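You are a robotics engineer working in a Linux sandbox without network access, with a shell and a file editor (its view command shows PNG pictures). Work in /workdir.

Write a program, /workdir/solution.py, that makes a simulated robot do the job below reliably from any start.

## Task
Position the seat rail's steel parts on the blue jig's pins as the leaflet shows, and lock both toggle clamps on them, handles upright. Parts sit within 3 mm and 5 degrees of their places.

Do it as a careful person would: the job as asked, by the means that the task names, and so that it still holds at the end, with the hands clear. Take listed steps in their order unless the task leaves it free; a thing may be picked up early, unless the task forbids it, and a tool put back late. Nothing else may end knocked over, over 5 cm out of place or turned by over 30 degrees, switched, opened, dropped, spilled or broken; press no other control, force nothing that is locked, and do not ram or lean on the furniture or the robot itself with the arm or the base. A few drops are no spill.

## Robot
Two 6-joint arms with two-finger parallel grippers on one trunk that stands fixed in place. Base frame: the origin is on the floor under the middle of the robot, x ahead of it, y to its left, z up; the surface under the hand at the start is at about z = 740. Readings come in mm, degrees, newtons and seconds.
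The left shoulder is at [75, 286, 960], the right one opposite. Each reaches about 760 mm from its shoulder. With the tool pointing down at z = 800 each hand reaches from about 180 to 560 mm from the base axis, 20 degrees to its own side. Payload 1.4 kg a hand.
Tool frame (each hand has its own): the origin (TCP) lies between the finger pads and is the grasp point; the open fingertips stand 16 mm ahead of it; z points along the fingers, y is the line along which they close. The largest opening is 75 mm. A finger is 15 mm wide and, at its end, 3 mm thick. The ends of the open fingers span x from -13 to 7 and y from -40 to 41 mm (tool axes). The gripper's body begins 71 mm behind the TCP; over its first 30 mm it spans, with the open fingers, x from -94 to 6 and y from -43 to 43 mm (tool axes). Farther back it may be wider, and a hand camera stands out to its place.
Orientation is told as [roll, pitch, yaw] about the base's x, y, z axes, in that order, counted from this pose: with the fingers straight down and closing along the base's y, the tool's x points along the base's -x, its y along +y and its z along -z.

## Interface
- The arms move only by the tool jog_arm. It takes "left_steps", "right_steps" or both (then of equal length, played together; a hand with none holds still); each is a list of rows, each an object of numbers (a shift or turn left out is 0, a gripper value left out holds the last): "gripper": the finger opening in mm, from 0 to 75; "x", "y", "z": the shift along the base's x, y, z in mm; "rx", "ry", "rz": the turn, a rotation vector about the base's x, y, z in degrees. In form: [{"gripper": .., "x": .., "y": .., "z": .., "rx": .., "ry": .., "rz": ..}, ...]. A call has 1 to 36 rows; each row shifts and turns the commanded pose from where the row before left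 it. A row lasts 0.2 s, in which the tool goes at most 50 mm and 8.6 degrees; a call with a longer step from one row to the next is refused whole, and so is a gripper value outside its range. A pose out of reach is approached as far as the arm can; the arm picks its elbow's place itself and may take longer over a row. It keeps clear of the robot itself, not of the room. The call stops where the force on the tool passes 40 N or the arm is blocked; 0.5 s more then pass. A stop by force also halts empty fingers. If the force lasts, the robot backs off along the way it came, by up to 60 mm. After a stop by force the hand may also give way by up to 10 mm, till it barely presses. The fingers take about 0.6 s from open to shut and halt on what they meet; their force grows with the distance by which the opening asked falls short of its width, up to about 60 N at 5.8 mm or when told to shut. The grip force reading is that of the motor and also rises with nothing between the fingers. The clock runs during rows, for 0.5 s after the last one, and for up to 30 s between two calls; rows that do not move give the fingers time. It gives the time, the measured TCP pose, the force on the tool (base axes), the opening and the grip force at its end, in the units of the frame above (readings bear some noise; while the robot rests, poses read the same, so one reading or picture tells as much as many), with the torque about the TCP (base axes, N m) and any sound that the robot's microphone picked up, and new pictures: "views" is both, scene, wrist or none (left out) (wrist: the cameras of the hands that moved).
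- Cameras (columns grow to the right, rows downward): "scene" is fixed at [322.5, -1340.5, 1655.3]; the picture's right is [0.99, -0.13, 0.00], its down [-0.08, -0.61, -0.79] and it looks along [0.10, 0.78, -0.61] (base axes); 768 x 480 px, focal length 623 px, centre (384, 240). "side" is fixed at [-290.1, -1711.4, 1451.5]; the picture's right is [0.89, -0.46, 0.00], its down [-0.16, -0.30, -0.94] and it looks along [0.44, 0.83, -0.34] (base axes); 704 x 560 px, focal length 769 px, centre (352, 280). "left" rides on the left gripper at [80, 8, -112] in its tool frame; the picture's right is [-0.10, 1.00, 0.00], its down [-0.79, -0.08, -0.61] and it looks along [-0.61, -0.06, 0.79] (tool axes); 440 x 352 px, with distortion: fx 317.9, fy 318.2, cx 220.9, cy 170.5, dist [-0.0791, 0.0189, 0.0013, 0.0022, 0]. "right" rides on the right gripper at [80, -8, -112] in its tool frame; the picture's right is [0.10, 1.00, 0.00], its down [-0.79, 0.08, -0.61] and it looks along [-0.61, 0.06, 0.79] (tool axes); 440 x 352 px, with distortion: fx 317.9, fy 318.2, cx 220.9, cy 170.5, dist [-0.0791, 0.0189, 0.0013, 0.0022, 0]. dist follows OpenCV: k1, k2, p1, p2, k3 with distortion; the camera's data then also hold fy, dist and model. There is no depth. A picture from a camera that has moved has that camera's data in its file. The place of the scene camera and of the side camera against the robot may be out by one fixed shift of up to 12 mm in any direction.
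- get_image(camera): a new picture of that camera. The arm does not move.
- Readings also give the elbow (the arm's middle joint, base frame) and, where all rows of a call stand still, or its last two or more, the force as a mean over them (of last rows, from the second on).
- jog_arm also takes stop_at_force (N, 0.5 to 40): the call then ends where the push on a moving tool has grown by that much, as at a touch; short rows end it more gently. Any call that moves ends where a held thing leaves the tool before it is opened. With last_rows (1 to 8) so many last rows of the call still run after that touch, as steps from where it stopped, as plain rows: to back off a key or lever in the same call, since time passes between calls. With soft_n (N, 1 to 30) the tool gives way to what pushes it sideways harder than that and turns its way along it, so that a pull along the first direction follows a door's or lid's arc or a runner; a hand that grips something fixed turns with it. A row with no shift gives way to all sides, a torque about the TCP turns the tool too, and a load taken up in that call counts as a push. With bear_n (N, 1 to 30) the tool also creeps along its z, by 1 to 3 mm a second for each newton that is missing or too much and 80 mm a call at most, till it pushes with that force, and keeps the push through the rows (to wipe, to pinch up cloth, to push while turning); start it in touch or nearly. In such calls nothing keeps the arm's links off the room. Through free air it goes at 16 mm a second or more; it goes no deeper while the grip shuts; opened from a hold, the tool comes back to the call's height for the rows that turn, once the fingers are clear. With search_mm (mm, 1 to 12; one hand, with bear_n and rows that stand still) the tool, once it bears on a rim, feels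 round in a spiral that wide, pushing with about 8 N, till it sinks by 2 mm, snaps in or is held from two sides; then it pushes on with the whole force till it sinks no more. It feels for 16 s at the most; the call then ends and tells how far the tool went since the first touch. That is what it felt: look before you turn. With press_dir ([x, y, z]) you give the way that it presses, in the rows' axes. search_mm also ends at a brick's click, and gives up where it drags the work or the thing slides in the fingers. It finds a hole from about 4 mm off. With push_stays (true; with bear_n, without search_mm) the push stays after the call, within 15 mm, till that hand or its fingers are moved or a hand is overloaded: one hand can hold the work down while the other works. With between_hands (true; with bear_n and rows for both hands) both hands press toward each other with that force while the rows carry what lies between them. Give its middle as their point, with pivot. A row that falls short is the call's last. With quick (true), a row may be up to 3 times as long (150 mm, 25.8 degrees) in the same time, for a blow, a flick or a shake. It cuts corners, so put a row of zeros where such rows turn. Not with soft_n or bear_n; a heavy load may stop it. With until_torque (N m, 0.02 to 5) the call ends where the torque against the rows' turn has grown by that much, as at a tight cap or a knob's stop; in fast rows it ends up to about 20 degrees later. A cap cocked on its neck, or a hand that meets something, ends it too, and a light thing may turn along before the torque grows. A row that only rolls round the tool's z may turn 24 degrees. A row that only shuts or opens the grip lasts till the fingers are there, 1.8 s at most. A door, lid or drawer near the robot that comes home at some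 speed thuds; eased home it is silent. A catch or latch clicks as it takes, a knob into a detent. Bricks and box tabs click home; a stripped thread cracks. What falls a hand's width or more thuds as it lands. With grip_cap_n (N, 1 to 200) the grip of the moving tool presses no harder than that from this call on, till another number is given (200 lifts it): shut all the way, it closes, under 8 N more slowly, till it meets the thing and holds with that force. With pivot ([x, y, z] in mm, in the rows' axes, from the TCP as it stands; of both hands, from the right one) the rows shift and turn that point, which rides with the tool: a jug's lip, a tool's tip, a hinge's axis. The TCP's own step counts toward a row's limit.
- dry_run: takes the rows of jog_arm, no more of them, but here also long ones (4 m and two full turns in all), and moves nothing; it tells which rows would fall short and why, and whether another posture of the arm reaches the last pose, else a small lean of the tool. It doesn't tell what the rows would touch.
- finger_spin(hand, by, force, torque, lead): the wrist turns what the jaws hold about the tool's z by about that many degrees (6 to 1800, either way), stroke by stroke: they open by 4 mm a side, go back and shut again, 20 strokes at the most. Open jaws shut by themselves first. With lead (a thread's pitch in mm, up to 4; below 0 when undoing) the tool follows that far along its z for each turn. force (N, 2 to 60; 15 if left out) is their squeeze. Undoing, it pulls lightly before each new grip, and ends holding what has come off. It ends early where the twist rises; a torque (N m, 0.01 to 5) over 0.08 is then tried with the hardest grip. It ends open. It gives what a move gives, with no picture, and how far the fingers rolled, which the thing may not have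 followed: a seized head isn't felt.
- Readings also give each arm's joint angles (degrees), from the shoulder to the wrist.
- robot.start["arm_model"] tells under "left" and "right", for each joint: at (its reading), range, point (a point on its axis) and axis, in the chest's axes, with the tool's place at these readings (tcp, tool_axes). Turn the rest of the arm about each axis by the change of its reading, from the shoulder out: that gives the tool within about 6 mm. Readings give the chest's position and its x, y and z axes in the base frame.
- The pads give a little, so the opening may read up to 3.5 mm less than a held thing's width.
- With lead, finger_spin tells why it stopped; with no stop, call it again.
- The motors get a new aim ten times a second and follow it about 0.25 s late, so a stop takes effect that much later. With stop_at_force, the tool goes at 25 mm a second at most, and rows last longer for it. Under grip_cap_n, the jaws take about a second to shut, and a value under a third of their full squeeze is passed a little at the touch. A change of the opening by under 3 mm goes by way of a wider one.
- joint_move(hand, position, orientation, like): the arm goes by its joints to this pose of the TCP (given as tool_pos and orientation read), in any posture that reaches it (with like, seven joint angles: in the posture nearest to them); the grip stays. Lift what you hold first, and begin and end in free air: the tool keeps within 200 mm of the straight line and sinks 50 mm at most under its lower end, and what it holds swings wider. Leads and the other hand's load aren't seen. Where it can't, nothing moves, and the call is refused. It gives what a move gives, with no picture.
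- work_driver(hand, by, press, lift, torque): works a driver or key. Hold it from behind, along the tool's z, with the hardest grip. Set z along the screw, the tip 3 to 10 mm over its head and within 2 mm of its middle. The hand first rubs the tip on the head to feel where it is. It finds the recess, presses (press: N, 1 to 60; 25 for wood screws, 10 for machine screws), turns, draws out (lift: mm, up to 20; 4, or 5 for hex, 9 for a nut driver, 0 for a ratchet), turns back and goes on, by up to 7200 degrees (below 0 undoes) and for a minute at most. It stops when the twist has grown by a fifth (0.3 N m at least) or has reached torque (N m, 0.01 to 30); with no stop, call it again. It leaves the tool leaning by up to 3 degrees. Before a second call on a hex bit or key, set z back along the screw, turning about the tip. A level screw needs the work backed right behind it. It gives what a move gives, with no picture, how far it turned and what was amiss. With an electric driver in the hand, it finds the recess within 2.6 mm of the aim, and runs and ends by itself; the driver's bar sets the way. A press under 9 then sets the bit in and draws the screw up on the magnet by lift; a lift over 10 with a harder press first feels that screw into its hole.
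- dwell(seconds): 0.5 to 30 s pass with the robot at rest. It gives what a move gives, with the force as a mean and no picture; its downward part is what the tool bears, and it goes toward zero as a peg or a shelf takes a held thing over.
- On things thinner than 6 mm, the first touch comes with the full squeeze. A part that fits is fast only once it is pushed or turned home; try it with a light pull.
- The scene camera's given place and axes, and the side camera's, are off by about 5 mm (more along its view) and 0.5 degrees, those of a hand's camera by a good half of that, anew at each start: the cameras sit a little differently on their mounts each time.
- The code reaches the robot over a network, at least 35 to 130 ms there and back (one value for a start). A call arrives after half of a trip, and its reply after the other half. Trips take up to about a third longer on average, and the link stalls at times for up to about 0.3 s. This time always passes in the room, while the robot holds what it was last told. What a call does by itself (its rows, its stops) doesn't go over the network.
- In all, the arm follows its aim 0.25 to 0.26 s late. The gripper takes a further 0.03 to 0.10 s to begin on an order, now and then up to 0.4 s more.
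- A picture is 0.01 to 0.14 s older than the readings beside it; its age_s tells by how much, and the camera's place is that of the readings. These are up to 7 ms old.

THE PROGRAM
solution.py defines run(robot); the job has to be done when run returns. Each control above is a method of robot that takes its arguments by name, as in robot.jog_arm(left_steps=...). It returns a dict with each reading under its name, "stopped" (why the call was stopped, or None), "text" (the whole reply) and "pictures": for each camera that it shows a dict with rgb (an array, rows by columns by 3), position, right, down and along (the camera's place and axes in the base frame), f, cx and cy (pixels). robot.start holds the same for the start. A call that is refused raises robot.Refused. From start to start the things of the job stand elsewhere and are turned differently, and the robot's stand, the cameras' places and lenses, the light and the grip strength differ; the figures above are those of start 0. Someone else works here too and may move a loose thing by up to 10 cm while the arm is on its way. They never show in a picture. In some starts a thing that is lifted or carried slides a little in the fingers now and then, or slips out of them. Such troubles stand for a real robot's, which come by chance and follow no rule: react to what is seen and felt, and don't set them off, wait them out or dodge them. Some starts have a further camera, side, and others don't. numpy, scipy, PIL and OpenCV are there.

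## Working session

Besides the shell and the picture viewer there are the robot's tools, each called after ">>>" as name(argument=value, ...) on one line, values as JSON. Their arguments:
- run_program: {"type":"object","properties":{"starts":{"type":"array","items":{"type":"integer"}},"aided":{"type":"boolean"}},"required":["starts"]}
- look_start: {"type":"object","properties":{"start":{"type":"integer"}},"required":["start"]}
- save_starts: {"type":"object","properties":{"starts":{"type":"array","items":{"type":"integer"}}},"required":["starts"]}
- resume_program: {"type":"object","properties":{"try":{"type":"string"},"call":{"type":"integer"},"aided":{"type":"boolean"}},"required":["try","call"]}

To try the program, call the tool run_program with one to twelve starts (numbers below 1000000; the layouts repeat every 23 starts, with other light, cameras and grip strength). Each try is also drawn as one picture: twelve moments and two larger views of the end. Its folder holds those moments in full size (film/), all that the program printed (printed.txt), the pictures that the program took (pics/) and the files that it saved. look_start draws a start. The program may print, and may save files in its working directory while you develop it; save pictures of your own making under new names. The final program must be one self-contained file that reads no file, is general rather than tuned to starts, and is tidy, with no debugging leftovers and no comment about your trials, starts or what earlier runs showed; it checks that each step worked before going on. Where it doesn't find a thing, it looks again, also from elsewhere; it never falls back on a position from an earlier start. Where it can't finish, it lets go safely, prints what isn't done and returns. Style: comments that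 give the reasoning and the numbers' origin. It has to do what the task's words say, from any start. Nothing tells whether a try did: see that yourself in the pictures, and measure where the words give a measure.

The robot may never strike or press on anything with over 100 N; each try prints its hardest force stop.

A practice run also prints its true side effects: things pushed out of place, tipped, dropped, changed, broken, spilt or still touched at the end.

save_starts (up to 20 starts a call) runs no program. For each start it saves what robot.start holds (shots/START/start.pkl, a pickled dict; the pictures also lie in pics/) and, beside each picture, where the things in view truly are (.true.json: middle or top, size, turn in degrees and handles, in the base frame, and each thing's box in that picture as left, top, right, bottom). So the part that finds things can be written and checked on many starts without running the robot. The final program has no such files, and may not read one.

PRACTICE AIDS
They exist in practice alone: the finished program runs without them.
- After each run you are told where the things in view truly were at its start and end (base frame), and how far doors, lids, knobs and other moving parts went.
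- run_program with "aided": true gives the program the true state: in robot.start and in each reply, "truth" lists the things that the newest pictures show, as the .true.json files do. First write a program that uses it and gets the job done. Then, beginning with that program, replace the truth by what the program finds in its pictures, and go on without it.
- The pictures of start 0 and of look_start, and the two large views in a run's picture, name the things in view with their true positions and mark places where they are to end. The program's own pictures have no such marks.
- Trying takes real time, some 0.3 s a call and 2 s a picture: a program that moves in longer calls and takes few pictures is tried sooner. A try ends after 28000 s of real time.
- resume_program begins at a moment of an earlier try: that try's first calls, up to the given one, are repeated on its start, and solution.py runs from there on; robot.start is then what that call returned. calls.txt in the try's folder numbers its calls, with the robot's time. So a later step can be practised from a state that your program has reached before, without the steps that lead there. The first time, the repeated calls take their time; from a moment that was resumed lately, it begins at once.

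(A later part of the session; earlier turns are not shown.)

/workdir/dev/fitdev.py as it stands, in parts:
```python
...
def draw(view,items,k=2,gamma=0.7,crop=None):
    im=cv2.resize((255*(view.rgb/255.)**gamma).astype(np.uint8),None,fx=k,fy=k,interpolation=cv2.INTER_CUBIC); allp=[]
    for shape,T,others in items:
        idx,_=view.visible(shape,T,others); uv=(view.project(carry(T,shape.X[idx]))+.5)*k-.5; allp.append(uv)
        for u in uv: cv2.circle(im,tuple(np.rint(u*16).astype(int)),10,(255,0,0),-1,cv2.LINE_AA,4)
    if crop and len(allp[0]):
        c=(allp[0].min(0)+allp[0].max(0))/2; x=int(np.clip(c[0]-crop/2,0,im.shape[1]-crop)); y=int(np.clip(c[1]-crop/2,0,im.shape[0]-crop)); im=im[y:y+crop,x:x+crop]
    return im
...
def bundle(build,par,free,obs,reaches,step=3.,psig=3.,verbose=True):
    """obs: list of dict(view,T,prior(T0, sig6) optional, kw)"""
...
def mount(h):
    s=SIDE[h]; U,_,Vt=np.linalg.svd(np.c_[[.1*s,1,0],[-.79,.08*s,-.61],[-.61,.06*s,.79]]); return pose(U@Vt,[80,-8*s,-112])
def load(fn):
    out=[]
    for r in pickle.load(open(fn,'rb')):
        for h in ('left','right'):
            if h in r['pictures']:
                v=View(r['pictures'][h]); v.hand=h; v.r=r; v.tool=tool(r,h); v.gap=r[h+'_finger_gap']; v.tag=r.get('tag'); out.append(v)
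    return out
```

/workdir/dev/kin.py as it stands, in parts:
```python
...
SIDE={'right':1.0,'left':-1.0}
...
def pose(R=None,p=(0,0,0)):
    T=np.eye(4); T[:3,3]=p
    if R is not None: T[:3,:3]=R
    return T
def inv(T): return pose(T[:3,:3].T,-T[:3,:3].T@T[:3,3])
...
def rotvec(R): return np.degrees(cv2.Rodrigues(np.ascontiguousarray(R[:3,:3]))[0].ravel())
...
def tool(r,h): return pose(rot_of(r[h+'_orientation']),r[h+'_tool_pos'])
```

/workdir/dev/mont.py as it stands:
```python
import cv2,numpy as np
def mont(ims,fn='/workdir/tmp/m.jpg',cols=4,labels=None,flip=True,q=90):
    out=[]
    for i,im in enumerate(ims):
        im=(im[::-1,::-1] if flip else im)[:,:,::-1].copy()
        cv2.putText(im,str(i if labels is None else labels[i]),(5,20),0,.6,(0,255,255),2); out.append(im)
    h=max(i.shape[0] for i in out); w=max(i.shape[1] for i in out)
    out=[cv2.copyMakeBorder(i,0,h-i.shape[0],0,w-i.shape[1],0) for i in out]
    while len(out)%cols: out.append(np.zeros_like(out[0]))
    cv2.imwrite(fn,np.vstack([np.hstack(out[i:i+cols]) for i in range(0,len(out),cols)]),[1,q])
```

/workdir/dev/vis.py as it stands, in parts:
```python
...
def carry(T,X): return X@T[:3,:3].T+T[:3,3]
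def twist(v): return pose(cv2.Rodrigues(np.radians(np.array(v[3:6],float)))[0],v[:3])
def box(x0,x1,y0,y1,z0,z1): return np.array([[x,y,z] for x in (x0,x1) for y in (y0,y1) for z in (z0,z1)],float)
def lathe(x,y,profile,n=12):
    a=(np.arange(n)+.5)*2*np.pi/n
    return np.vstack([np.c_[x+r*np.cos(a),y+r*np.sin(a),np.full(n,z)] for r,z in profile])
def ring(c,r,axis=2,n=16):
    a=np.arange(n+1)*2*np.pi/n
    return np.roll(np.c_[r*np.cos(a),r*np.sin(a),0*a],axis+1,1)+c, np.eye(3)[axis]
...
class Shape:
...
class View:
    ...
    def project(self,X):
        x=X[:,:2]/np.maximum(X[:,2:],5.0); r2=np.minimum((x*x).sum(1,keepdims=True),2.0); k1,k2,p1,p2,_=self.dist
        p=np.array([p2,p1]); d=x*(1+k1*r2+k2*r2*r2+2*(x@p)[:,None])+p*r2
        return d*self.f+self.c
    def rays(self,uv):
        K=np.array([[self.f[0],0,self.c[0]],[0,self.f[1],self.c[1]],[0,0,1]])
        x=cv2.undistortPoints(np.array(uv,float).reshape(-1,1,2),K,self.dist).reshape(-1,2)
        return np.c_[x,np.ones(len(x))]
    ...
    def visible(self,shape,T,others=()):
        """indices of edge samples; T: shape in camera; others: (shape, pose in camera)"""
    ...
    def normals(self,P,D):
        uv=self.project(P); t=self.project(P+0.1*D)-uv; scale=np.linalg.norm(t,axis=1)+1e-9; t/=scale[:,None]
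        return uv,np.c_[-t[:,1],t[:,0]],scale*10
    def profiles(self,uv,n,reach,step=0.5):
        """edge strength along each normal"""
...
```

```bash
cd /workdir; cat > dev/models.py <<'E'
GP=dict(xt=3.5,xtb=-7.,zt=17.,tt=2.6,xk=2.,zk=-2.,tk=7.8,x2=1.5,z2=-45.,t2=25.,xb=1.,zb=-57.,tb=25.5,far=-75.,yin=0.,rx=2.,rz0=-64.,ry=-42.,sx=0.,sz=-72.,sy=42.,farz=-57.)
def gripper(p,gap=75,s=1):
    S=[]
    far=lambda z: p['xtb']+(p['far']-p['xtb'])*(z-p['zt'])/(p['farz']-p['zt'])
    for f in (-1,1):
        lv=[(p['xt'],p['zt'],p['tt'],p['xtb']),(p['xk'],p['zk'],p['tk'],far(p['zk'])),(p['x2'],p['z2'],p['t2'],far(p['z2'])),(p['xb'],p['zb'],p['tb'],far(p['zb']))]
        sec=[np.array([[x,0,z],[x,t,z],[b,t,z],[b,0,z]]) for x,z,t,b in lv]
        for a,b in zip(sec,sec[1:]):
            V=np.vstack([a,b]); V[:,1]=f*(V[:,1]+gap/2+p['yin']); S.append(V)
    S.append(box(-30,p['rx'],-gap/2-p['tb'],-gap/2-p['ry'],p['rz0'],p['zb']))
    S.append(box(-30,p['rx'],-gap/2+3,-gap/2-p['ry'],p['sz'],p['rz0']))
    S.append(box(-80,p['sx'],-p['sy'],p['sy'],-100,p['sz']+4))
    return [V*[1,s,1] for V in S],[]
E
cat > tmp/g.py <<'E'
exec(open('/workdir/dev/fitdev.py').read()); exec(open('/workdir/dev/models.py').read())
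vs=load('runs/007_start3/log.pkl')[:12]
obs=[]
for v in vs:
    M=inv(v.tool)@v.given
    obs.append(dict(view=v,T=inv(M),kw=dict(gap=v.gap,s=SIDE[v.hand]),prior=(inv(M),[2,2,2,.3,.3,.3])))
for s in range(40):
    d=pickle.load(open(f'shots/{s}/start.pkl','rb'))
    for h in ('left','right'):
        v=View(d['pictures'][h]); M=inv(tool(d,h))@v.given
        if s<4: print(M[:3,3],rotvec(M@inv(mount(h))))
        obs.append(dict(view=v,T=inv(M),kw=dict(gap=75,s=SIDE[h]),prior=(inv(M),[2,2,2,.3,.3,.3])))
only=lambda sh,k: (sh.X[k,2]>-58)
for o in obs: o['only']=only
p=bundle(gripper,GP,[],obs,[12,10,8,6])
fr='xt xtb zt tt xk zk tk x2 z2 t2 xb zb tb far yin rx ry'.split()
p=bundle(gripper,p,fr,obs,[6,5,4,4,3,3,3,2,2,2,2,2],psig=4)
E=np.array([np.r_[(o['prior'][0]@inv(o['T']))[:3,3],rotvec(o['prior'][0]@inv(o['T']))] for o in obs])
print(E[:12],E[12::2].mean(0),E[13::2].mean(0),E[12:].std(0))
mont([draw(o['view'],[(Shape(*gripper(p,**o['kw'])),o['T'],())],gamma=.5) for o in (obs[0],obs[2],obs[7],obs[13])],cols=2,flip=False)
E
time python3 tmp/g.py
```

```text
[  79.12    7.96 -112.12] [ 0.11 -0.02 -0.08]
[  79.75   -8.3  -112.59] [-0.03 -0.03  0.15]
[  80.      7.15 -111.93] [ 0.1  -0.16 -0.2 ]
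[  80.37   -7.83 -112.41] [-0.02 -0.19  0.13]
[  79.82    7.   -111.89] [ 0.05 -0.07 -0.13]
[  80.37   -8.16 -111.92] [-0.03 -0.05  0.16]
[  79.92    8.78 -112.02] [ 0.04 -0.03 -0.13]
[  79.86   -7.75 -112.74] [-0.01 -0.03  0.09]
rms 1.00 
rms 0.30 xt=3.33(0.22), xtb=-9.51(0.23), zt=18.22(0.24), tt=2.61(0.03), xk=3.36(0.22), zk=-8.92(0.26), tk=7.47(0.05), x2=1.93(0.23), z2=-46.94(0.25), t2=24.88(0.07), xb=0.64(0.23), zb=-57.09(0.22), tb=26.44(0.05), far=-63.03(0.33), yin=0.42(0.03), rx=0.83(0.23), ry=-40.35(2.48)
[[-2.63 -0.82 -1.75 -0.49  0.23  0.64]
 [-2.   -0.79 -2.37 -0.53 -0.08  0.76]
 [-1.59  0.38  0.31 -0.04 -0.13  0.05]
 [-0.84  0.64  0.5   0.06 -0.46  0.09]
 [-0.27  0.48  0.88 -0.11 -0.13 -0.09]
 [-2.76 -0.53 -1.62 -0.38  0.19  0.54]
 [-0.56 -0.97 -1.45  0.18  0.16  0.09]
 [-0.29 -1.21 -0.33  0.16  0.06  0.14]
 [-0.67 -1.27 -1.03  0.08  0.2  -0.04]
 [-1.34 -2.74 -3.14 -0.46  0.46 -0.05]
 [ 0.06 -3.25 -9.87 -0.03 -0.14  0.03]
 [-0.01 -0.54 -0.23  0.29  0.05  0.25]] [ 0.36 -0.18 -0.19 -0.05 -0.03 -0.14] [-0.12  0.39  0.79  0.08  0.04  0.01] [0.91 1.12 2.08 0.42 0.23 0.44]
real	0m16.253s
user	0m15.717s
sys	0m0.696s
```

View /workdir/tmp/m.jpg

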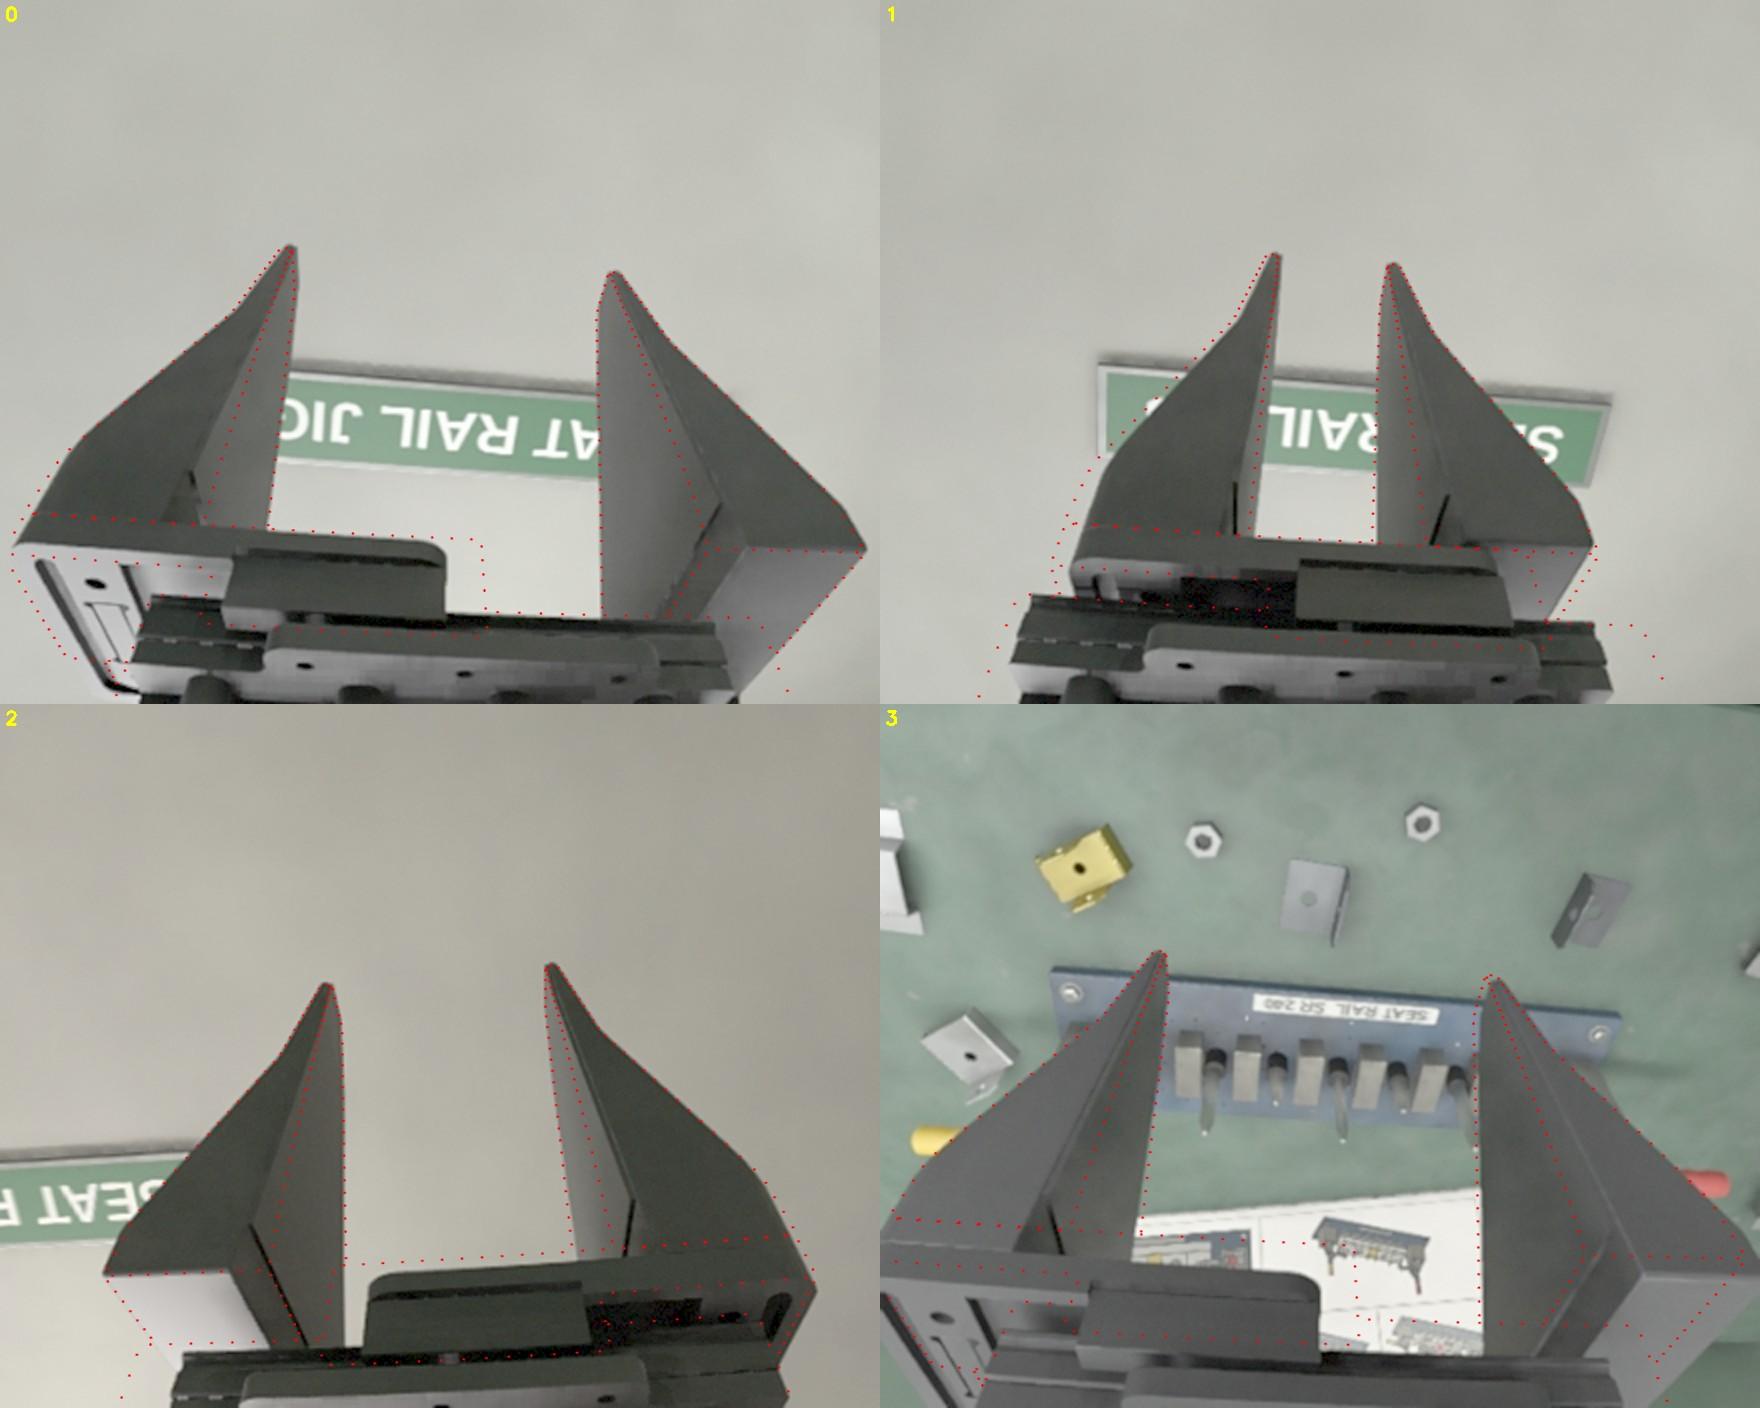

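```bash
cd /workdir; cat > tmp/g.py <<'E'
exec(open('/workdir/dev/fitdev.py').read()); exec(open('/workdir/dev/models.py').read())
ZS=[15,6,-3,-10,-20,-32,-42,-48,-55]
P={}
for f in 'AB':
    P.update({f+'x0':3.3,f+'x1':0.02,f+'zt':18.,f+'yt':1.7,f+'i0':0.2,f+'i1':0.2,f+'f0':-11.,f+'f1':-45.})
    for z in ZS: P[f+'y%d'%z]=np.interp(z,[-57,-47,-9,18],[26.8,25.3,7.9,3])
P.update(rx=0.8,rz=-57.,ry=33.,bz=-57.,by0=26.8,by1=26.)
for h in 'LR':
    for i in range(6): P[h+str(i)]=0.
def grip(p,gap=75,s=1,m=None):
    C=[]
    for f,sg in (('A',-1),('B',1)):
        x=lambda z:p[f+'x0']+p[f+'x1']*z/10
        cs=[[[x(z),p[f+'y%d'%z],z] for z in ZS],[[x(17),p[f+'yt']-.5,p[f+'zt']],[x(17),p[f+'yt']+.5,p[f+'zt']]],[[p[f+'f0'],p[f+'i0'],15],[p[f+'f1'],p[f+'i1'],-30]]]
        if f=='A': cs+=[[[p['rx'],-8,p['rz']],[p['rx'],-27,p['rz']]],[[p['rx'],-p['ry'],-61],[p['rx'],-p['ry'],-69]]]
        else: cs+=[[[-1,p['by0'],p['bz']],[-25,p['by1'],p['bz']]]]
        for c in cs:
            V=np.array(c,float); V[:,1]=s*sg*(V[:,1]+gap/2)
            if m: V=carry(twist([p[m+str(i)]*(1 if i<3 else .12) for i in range(6)]),V-[80,0,-112])+[80,0,-112]
            C.append((V,np.array([1.,0,-1])/2**.5))
    return [box(-200,-199,0,1,-300,-299)],C
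vs=load('runs/007_start3/log.pkl')[:12]
obs=[]
for v in vs:
    if v.gap<20: continue
    M=mount(v.hand)
    obs.append(dict(view=v,T=inv(M),kw=dict(gap=v.gap,s=SIDE[v.hand],m=v.hand[0].upper()),prior=(inv(M),[.001]*6)))
    if v.gap<60: obs[-1]['only']=lambda sh,k:(sh.X[k,2]>-52)&((sh.X[k,2]>-10)|(sh.X[k,0]>-5))
fr=[k for k in P if k[0] in 'LR']
p=bundle(grip,P,fr,obs,[10,8,6,4],verbose=False)
p=bundle(grip,p,list(P),obs,[6,5,4,3,2,2,2],step=1.5,verbose=False)
n0=len(obs)
for s in range(40):
    d=pickle.load(open(f'shots/{s}/start.pkl','rb'))
    for h in ('left','right'):
        v=View(d['pictures'][h]); M=mount(h); sh=Shape(*grip(p,75,SIDE[h]),step=2); 
        k=np.flatnonzero(sh.kind==2); T=inv(M); Pc=carry(T,sh.X[k]); uv,n,sc=v.normals(Pc,sh.D[k]@T[:3,:3].T); ss,g=v.profiles(uv,n,30); g=g/(g+.1)
        G=np.c_[n*v.f,-(n*v.f*Pc[:,:2]).sum(1)/Pc[:,2]]/Pc[:,2:]
        c=np.mgrid[-5:5.1:.5,-5:5.1:.5,-7:7.1:1].reshape(3,-1).T; idx=np.clip(np.rint((c@G.T-ss[0])*2).astype(int),0,len(ss)-1)
        best=c[g[np.arange(len(k)),idx].mean(1).argmax()]
        obs.append(dict(view=v,T=pose(None,best)@T,kw=dict(gap=75,s=SIDE[h]),prior=(T,[2,2,2,.3,.3,.3])))
for it in range(3):
    p=bundle(grip,p,list(P),obs,[3,3,2,2,2],step=1.5,verbose=it==2)
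E=np.array([np.r_[(o['prior'][0]@inv(o['T']))[:3,3],rotvec(o['prior'][0]@inv(o['T']))] for o in obs[n0:]])
print(E[::2].mean(0),E[1::2].mean(0),E.std(0),np.abs(E).max(0)); print(np.array([o['q'] for o in obs]))
pickle.dump(p,open('tmp/grip.pkl','wb'))
mont([draw(o['view'],[(Shape(*grip(p,**o['kw'])),o['T'],())],gamma=.5,k=1) for o in obs[:n0:2]+obs[n0:n0+8]],cols=4,flip=False)
E
time python3 tmp/g.py
```

```text
rms 0.21 Ax0=5.71(0.25), Ax1=0.11(0.03), Azt=16.43(0.28), Ayt=1.14(2.99), Ai0=-0.58(0.24), Ai1=2.03(0.26), Af0=-6.79(0.72), Af1=-49.34(0.96), Ay15=2.78(0.23), Ay6=4.44(0.23), Ay-3=6.09(0.22), Ay-10=7.42(0.22), Ay-20=11.65(0.22), Ay-32=16.77(0.22), Ay-42=21.08(0.23), Ay-48=23.23(0.23), Ay-55=23.67(0.23), Bx0=7.06(0.27), Bx1=1.16(0.04), Bzt=11.23(0.38), Byt=0.70(2.99), Bi0=-1.64(0.32), Bi1=5.34(0.39), Bf0=-2.41(1.00), Bf1=-59.12(1.29), By15=-0.07(0.29), By6=2.86(0.26), By-3=5.42(0.24), By-10=7.55(0.24), By-20=13.22(0.24), By-32=20.07(0.24), By-42=25.73(0.25), By-48=29.20(0.26), By-55=30.12(0.26), rx=5.76(0.51), rz=-61.81(0.30), ry=33.22(0.21), bz=-60.14(0.32), by0=24.85(0.47), by1=24.90(0.48), L0=-3.00(0.24), L1=1.20(0.26), L2=-0.34(0.13), L3=5.78(0.37), L4=-0.03(0.51), L5=3.08(0.47), R0=-2.22(0.24), R1=2.17(0.26), R2=2.88(0.14), R3=0.59(0.39), R4=0.92(0.51), R5=-2.57(0.47)
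[-0.29 -1.39  1.19 -0.03  0.2  -0.04] [-0.32 -1.12  1.94  0.04  0.18 -0.06] [1.8  1.71 3.22 0.18 0.22 0.2 ] [4.35 4.83 7.76 0.46 0.72 0.51]
[0.96 0.84 0.65 0.91 0.94 0.85 0.68 0.94 0.86 0.91 0.97 0.94 0.94 0.91 0.94 0.92 0.92 0.91 0.95 0.97 0.9  0.93 0.91 0.94 0.91 0.94 0.95 0.89 0.94 0.94 0.73 0.94 0.89
 0.9  0.92 0.83 0.61 0.93 0.94 0.96 0.46 0.8  0.92 0.93 0.93 0.92 0.95 0.86 0.91 0.88 0.96 0.92 0.93 0.92 0.93 0.59 0.52 0.94 0.94 0.93 0.92 0.89 0.91 0.86 0.86 0.94
 0.91 0.9  0.93 0.9  0.92 0.92 0.93 0.91 0.9  0.94 0.93 0.95 0.91 0.89 0.92 0.95 0.91 0.47 0.89 0.95 0.93 0.91]
real	0m20.903s
user	0m37.412s
sys	0m0.669s
```

View /workdir/tmp/m.jpg

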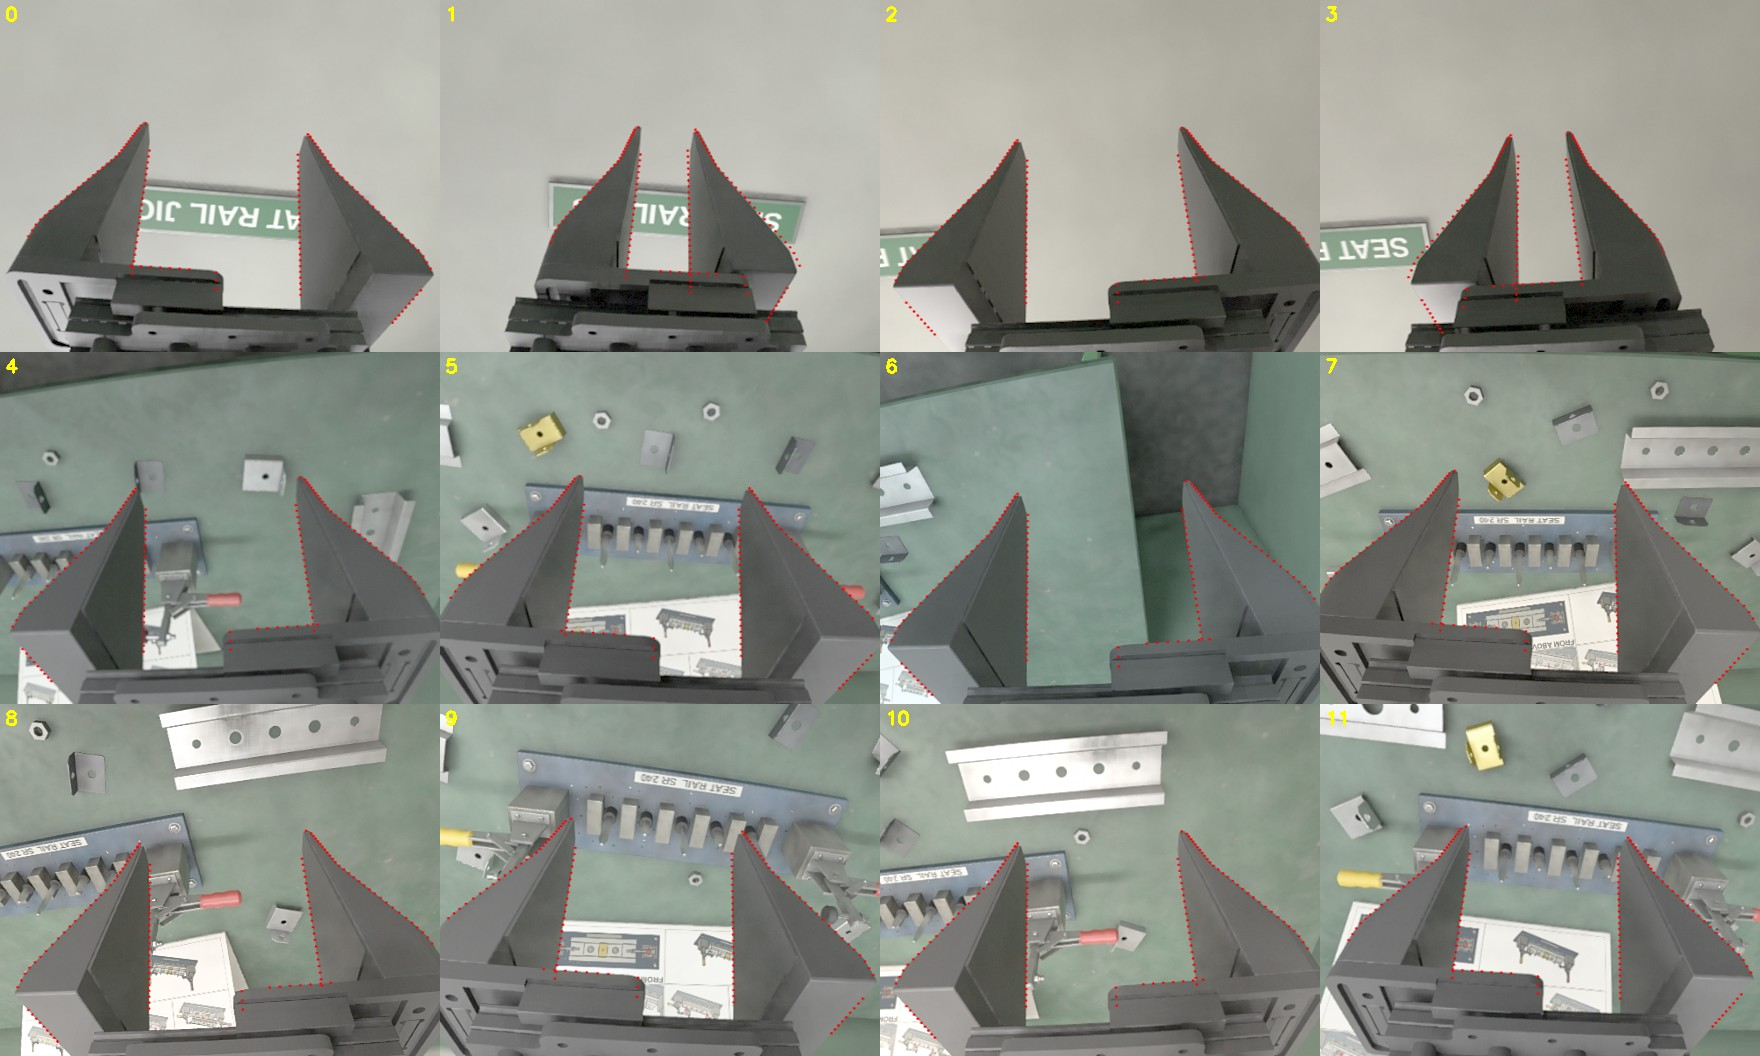

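```bash
cd /workdir; python3 - <<'E'
s=open('tmp/g.py').read()
s=s.replace("def grip(p,gap=75,s=1,m=None):\n    C=[]","""for k in ['x0','x1','zt','yt','i0','y15','y6','y-3','y-10','f0']: del P['B'+k]
for z in ZS[3:]: P['Ay%d'%z]=np.interp(z,[-57,-47,-9,18],[24,23,7.3,3])
def grip(p,gap=75,s=1,m=None):
    p={**{'B'+k[1:]:v for k,v in p.items() if k[0]=='A'},**p}
    C=[]""")
s=s.replace("p=bundle(grip,P,fr,obs,[10,8,6,4],verbose=False)","p=bundle(grip,P,fr,obs,[12,12,10,10,8,8,6,6],verbose=False)").replace("[6,5,4,3,2,2,2],step=1.5,verbose=False","[8,8,6,6,5,5,4,3,2,2,2],step=1.5,psig=1.5,verbose=True")
s=s.replace("verbose=it==2","psig=1.5,verbose=it==2").replace("obs[:n0:2]+obs[n0:n0+8]","obs[:n0]")
s=s.replace("(sh.X[k,2]>-10)|","(sh.X[k,2]>-20)|")
open('tmp/g.py','w').write(s)
E
python3 tmp/g.py
```

```text
rms 0.22 Ax0=5.02(0.64), Ax1=0.04(0.05), Azt=19.05(0.42), Ayt=1.71(1.50), Ai0=0.12(0.08), Ai1=1.68(0.13), Af0=-12.17(0.79), Af1=-47.47(0.92), Ay15=3.30(0.16), Ay6=4.94(0.12), Ay-3=6.47(0.10), Ay-10=8.30(0.13), Ay-20=12.44(0.13), Ay-32=17.44(0.13), Ay-42=21.66(0.13), Ay-48=23.40(0.11), Ay-55=23.35(0.13), Bi1=1.63(0.20), Bf1=-47.59(0.92), By-20=12.89(0.13), By-32=18.09(0.12), By-42=22.37(0.16), By-48=25.09(0.15), By-55=25.77(0.18), rx=2.28(1.09), rz=-57.65(0.74), ry=32.69(0.12), bz=-56.59(0.72), by0=26.51(0.93), by1=26.25(0.95), L0=-2.21(0.63), L1=1.72(0.19), L2=-2.77(0.26), L3=7.16(0.55), L4=0.23(1.07), L5=4.65(0.45), R0=-1.79(0.62), R1=1.39(0.19), R2=0.44(0.27), R3=-1.85(0.57), R4=2.32(1.07), R5=-4.34(0.45)
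rms 0.20 Ax0=6.26(0.22), Ax1=0.28(0.03), Azt=16.18(0.22), Ayt=1.29(1.50), Ai0=-0.44(0.07), Ai1=2.20(0.09), Af0=-7.75(0.37), Af1=-49.70(0.56), Ay15=2.41(0.10), Ay6=4.24(0.08), Ay-3=6.00(0.06), Ay-10=7.57(0.07), Ay-20=11.98(0.07), Ay-32=17.32(0.06), Ay-42=21.84(0.07), Ay-48=23.81(0.07), Ay-55=24.09(0.08), Bi1=3.13(0.16), Bf1=-51.80(0.64), By-20=12.25(0.07), By-32=17.69(0.07), By-42=22.17(0.09), By-48=25.09(0.10), By-55=26.43(0.11), rx=6.96(0.47), rz=-61.75(0.28), ry=32.46(0.04), bz=-60.33(0.28), by0=23.47(0.37), by1=23.49(0.38), L0=-2.94(0.23), L1=0.89(0.13), L2=-1.07(0.12), L3=4.61(0.30), L4=-0.43(0.47), L5=3.36(0.40), R0=-2.43(0.23), R1=2.35(0.13), R2=1.97(0.12), R3=1.11(0.31), R4=1.67(0.46), R5=-2.72(0.40)
[-0.13 -1.98  2.12 -0.03  0.17 -0.13] [-0.51 -1.74  2.59  0.02  0.23  0.03] [1.84 1.61 3.24 0.17 0.21 0.21] [4.99 5.16 9.01 0.49 0.66 0.94]
[0.95 0.97 0.94 0.93 0.96 0.96 0.94 0.94 0.87 0.93 0.94 0.96 0.94 0.94 0.96 0.93 0.92 0.92 0.97 0.96 0.92 0.93 0.92 0.95 0.9  0.95 0.94 0.9  0.93 0.94 0.97 0.94 0.92
 0.9  0.95 0.84 0.76 0.94 0.94 0.96 0.44 0.93 0.94 0.95 0.93 0.92 0.98 0.94 0.94 0.9  0.96 0.95 0.94 0.94 0.94 0.62 0.56 0.96 0.94 0.95 0.92 0.88 0.93 0.88 0.87 0.97
 0.93 0.93 0.93 0.93 0.95 0.95 0.92 0.94 0.91 0.94 0.94 0.97 0.93 0.9  0.96 0.97 0.96 0.87 0.91 0.97 0.95 0.9 ]
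```

```bash
cd /workdir; cat >> dev/models.py <<'E'
JP=dict(px=62.,py=212.,pz=12.,bx=22.,bw=8.,b1=22.5,b2=67.5,b3=112.5,bz=32.,cr=7.5,cz=31.,pr=5.,sr=5.5,lz=95.,lc=80.,sz=56.,sc=44.,tip=1.5,p1=45.,p2=90.,rx=23.,ry0=145.,ry1=195.,rz=76.,lx0=-57.,lx1=-40.,ly=62.,ox=48.,oy=198.,orr=7.5)
def jig(p):
    S=[box(-p['px'],p['px'],-p['py'],p['py'],0,p['pz'])]; C=[]
    for s in (-1,1):
        for b in ('b1','b2','b3'): S.append(box(-p['bx'],p['bx'],s*p[b]-p['bw'],s*p[b]+p['bw'],p['pz'],p['bz']))
        S.append(box(-p['rx'],p['rx'],s*p['ry0'],s*p['ry1'],p['pz'],p['rz']))
        for t in (-1,1): C.append(ring([t*p['ox'],s*p['oy'],p['pz']+1],p['orr']))
    for y,k in ((-p['p2'],'l'),(-p['p1'],'s'),(0,'l'),(p['p1'],'s'),(p['p2'],'l')):
        r=p['pr' if k=='l' else 'sr']
        S.append(lathe(0,y,[(p['cr'],p['pz']),(p['cr'],p['cz'])]))
        S.append(lathe(0,y,[(r,p['cz']),(r,p[k+'c']),(p['tip'],p[k+'z'])]))
    C.append((np.array([[p['lx0'],-p['ly'],p['pz']],[p['lx0'],p['ly'],p['pz']],[p['lx1'],p['ly'],p['pz']],[p['lx1'],-p['ly'],p['pz']],[p['lx0'],-p['ly'],p['pz']]])+[0,0,.2],np.array([0,0,1.])))
    return S,C
def setmask(v,M):
    for V in gripper(GP2,v.gap,SIDE[v.hand])[0]:
        V=np.vstack([V]+[(V+np.roll(V,k,0))/2 for k in (1,2,3,4)])
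        cv2.fillConvexPoly(v.mask,cv2.convexHull(np.rint(v.project(carry(inv(M),V))).astype(np.int32)),1)
    v.mask=cv2.dilate(v.mask,np.ones((9,9),np.uint8)); v.mask[300:]=1
GP2=dict(GP,xt=6.7,xtb=-7.,zt=16.2,tt=2.4,xk=6.,zk=-10.,tk=7.5,x2=5.,z2=-48.,t2=25.,xb=4.6,zb=-60.,tb=26.5,far=-76.,yin=0.,rx=5.,rz0=-67.,ry=-33.,farz=-57.)
def mount3(h):
    p=pickle.load(open('/workdir/tmp/grip.pkl','rb')); m=h[0].upper(); C=pose(None,[80,0,-112])
    return inv(C@twist([p[m+str(i)]*(1 if i<3 else .12) for i in range(6)])@inv(C))@mount(h)
E
cat > tmp/j.py <<'E'
exec(open('/workdir/dev/fitdev.py').read()); exec(open('/workdir/dev/models.py').read())
vs=load('runs/005_start3/log.pkl'); J=pose(None,[482,-200,740]); sh=Shape(*jig(JP),step=4)
ims=[]
for i in (2,4,7,13):
    v=vs[i]; M=mount3(v.hand); setmask(v,M)
    ims.append(draw(v,[(sh,inv(v.tool@M)@J,())]))
mont(ims,cols=2)
E
python3 tmp/j.py
```

```text
(no output)
```

View /workdir/tmp/m.jpg

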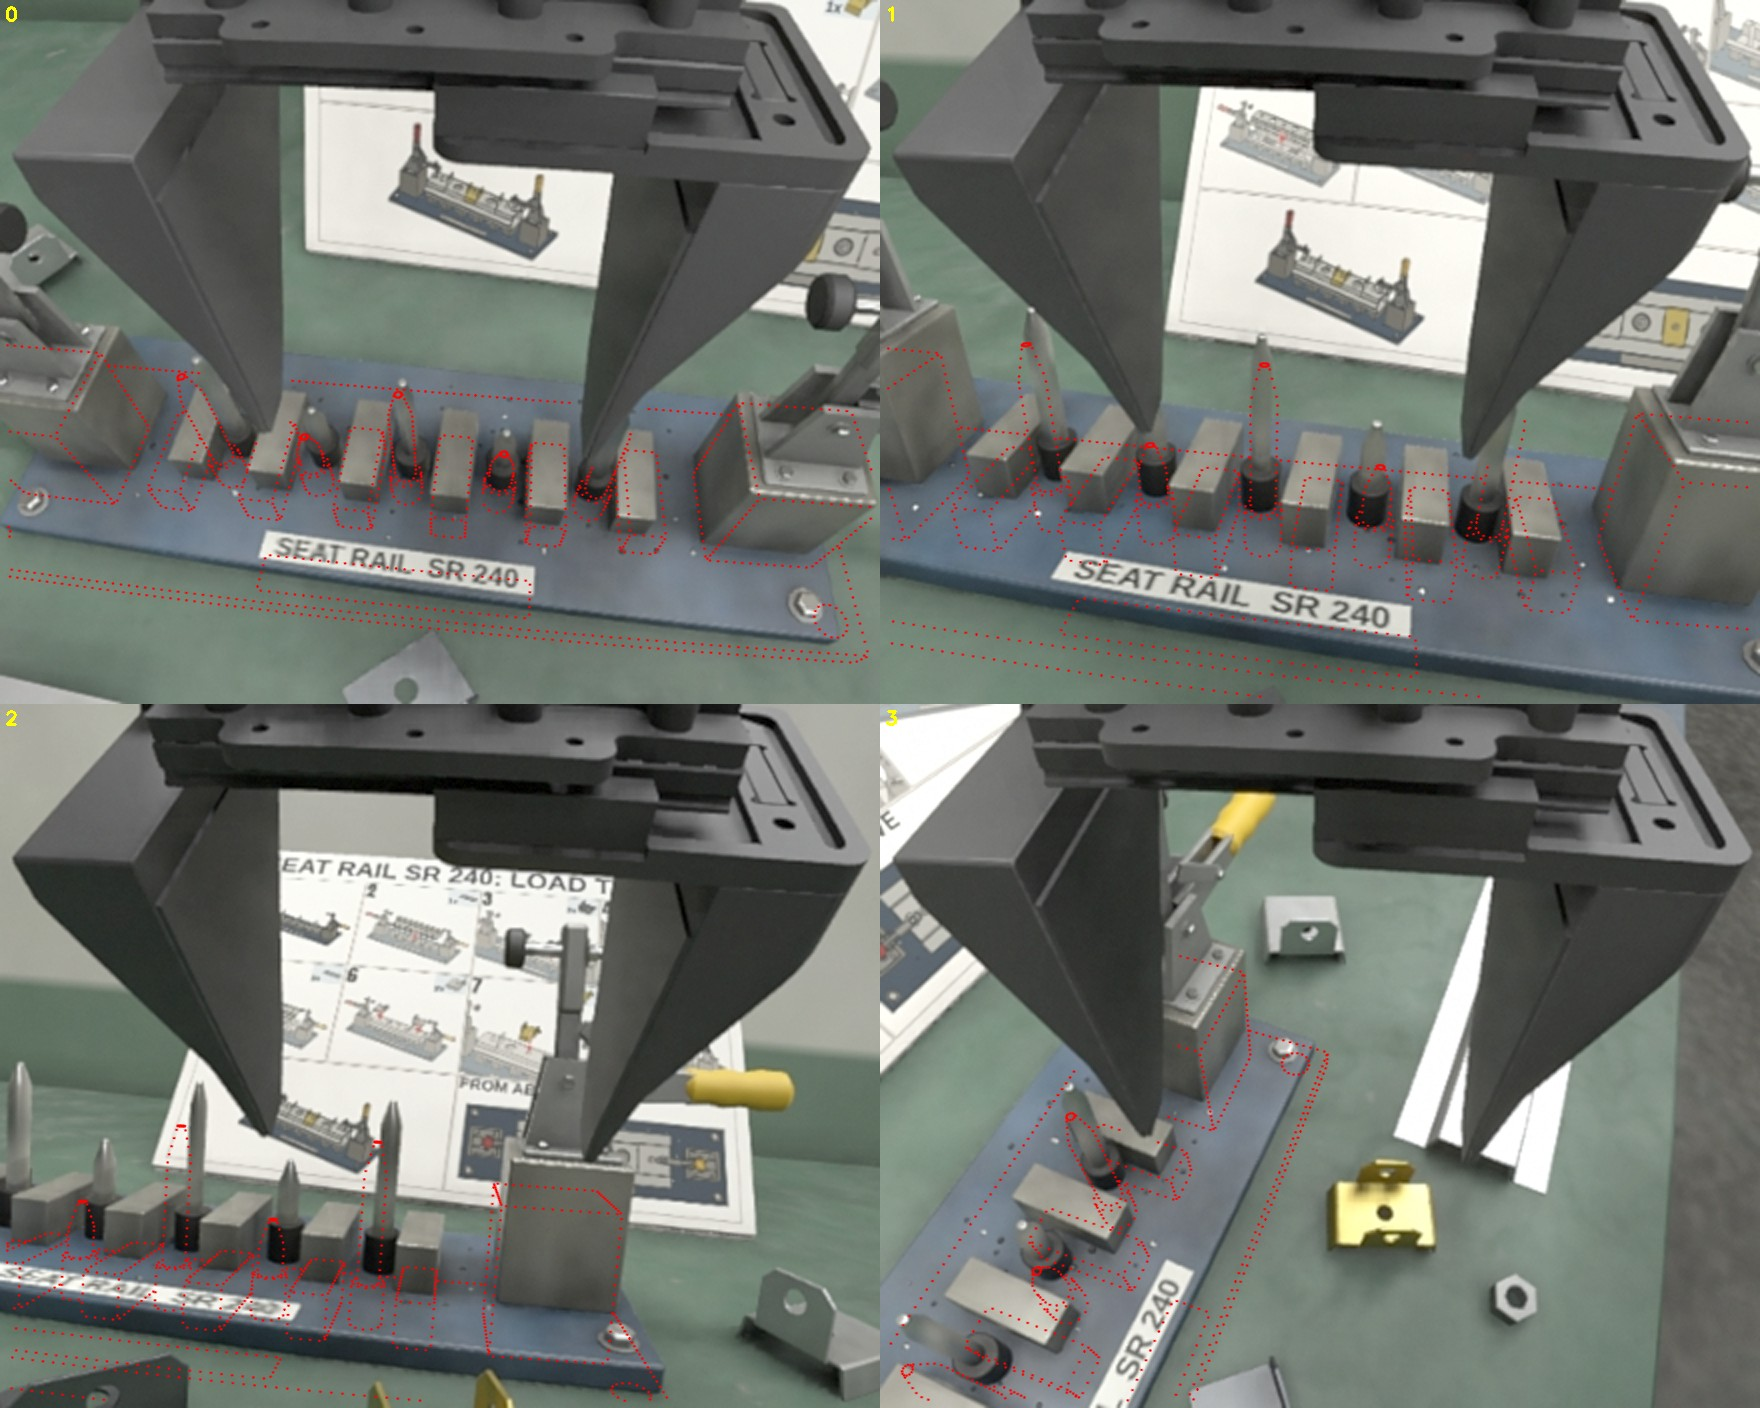

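```bash
cd /workdir; cat >> dev/vis.py <<'E'
    def oriented(self,blur):
        if not hasattr(self,'maps'): self.maps={}
        if blur not in self.maps:
            gx,gy=(cv2.Sobel(self.feat,cv2.CV_32F,*d)/8 for d in ((1,0),(0,1)))
            size=[np.linalg.norm(math.cos(a)*gx+math.sin(a)*gy,axis=2) for a in np.arange(12)*np.pi/12]
            maps=[]
            for k in range(12):
                r=np.maximum(size[k]-1.5*size[k-6]-0.005,0); r=r/(r+0.04)*(self.mask==0)
                r=cv2.GaussianBlur(r,(0,0),blur)
                maps.append((r-0.7*cv2.blur(r,(21,21)))*(self.mask==0))
            self.maps[blur]=np.pad(np.array(maps),((0,0),(1,1),(1,1)))
        return self.maps[blur]
    def support(self,uv,n,blur):
        m=self.oriented(blur); k=np.rint(np.arctan2(n[...,1],n[...,0])*12/np.pi).astype(int)%12
        x=np.clip(uv[...,0]+1.5,0,self.size[0]+1).astype(int); y=np.clip(uv[...,1]+1.5,0,self.size[1]+1).astype(int)
        return m[k,y,x]
E
cat >> dev/fitdev.py <<'E'
def coarse(v,sh,T,R=36,roll=(-4,-2,0,2,4),zoom=(-.06,-.03,0,.03,.06)):
    k,sil=v.visible(sh,T)
    if len(k)<10: return T
    k=k[::max(1,len(k)//400)]; best=(-1e9,T)
    sh2=np.mgrid[-R:R+1:2,-R:R+1:2].reshape(2,-1).T; c=carry(T,sh.X[k]).mean(0); e=c/np.linalg.norm(c)
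    for r in roll:
      for z in zoom:
        T1=twist(np.r_[c*z,e*r])@T; P=carry(T1,sh.X[k]); uv,n,sc=v.normals(P,sh.D[k]@T1[:3,:3].T)
        s=v.support(uv+sh2[:,None],n,1.2)@np.minimum(sh.span[k]*sc/4,1); i=s.argmax()
        if s[i]>best[0]:
            m=uv.mean(0); a,b=v.rays([m,m+sh2[i]]); best=(s[i],twist(np.r_[0,0,0,np.degrees(np.cross(a/np.linalg.norm(a),b/np.linalg.norm(b)))])@T1)
    return best[1]
E
cat > tmp/j.py <<'E'
exec(open('/workdir/dev/fitdev.py').read()); exec(open('/workdir/dev/models.py').read())
v5=load('runs/005_start3/log.pkl'); v7=load('runs/007_start3/log.pkl'); J=pose(None,[482,-200,740])
JP.update(py=204,oy=191,ry0=140,ry1=190)
sh=Shape(*jig(JP),step=4)
vs=v5[:8]+v5[10:19]+v7[12:19]+[v7[25]]+v7[34:38]; obs=[]
for v in vs:
    M=mount3(v.hand); setmask(v,M); T=inv(v.tool@M)@J
    obs.append(dict(view=v,T=coarse(v,sh,T),T0=T))
p=bundle(jig,JP,[],obs,[6,5,4],step=4)
fr=[k for k in JP if k!='p2']
p=bundle(jig,p,fr,obs,[6,6,5,5,4,4,3,3,3,2,2,2],step=2)
print(np.array([o['q'] for o in obs]))
pickle.dump((p,obs),open('tmp/jig.pkl','wb'))
sh=Shape(*jig(p),step=3)
mont([draw(obs[i]['view'],[(sh,obs[i]['T'],())]) for i in (2,7,11,21)],cols=2)
E
time python3 tmp/j.py
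```

```text
rms 0.70 
rms 0.27 px=61.34(0.02), py=203.94(0.07), pz=11.61(0.03), bx=22.80(0.02), bw=8.89(0.01), b1=21.99(0.01), b2=67.03(0.02), b3=107.94(0.03), bz=33.17(0.04), cr=8.15(0.01), cz=28.89(0.05), pr=4.71(0.02), sr=5.02(0.02), lz=89.81(0.10), lc=77.68(0.23), sz=57.62(0.10), sc=47.48(0.18), tip=1.52(0.04), p1=45.03(0.02), rx=23.50(0.03), ry0=143.53(0.04), ry1=191.62(0.09), rz=73.73(0.06), lx0=-57.97(0.03), lx1=-43.96(0.03), ly=65.32(0.05), ox=48.04(0.08), oy=191.20(0.09), orr=6.88(0.05)
[0.77 0.78 0.8  0.73 0.72 0.69 0.52 0.65 0.69 0.76 0.8  0.8  0.83 0.77 0.76 0.68 0.7  0.81 0.79 0.78 0.69 0.6  0.71 0.64 0.79 0.68 0.65 0.46 0.64]
real	0m44.089s
user	1m20.985s
sys	0m2.646s
```

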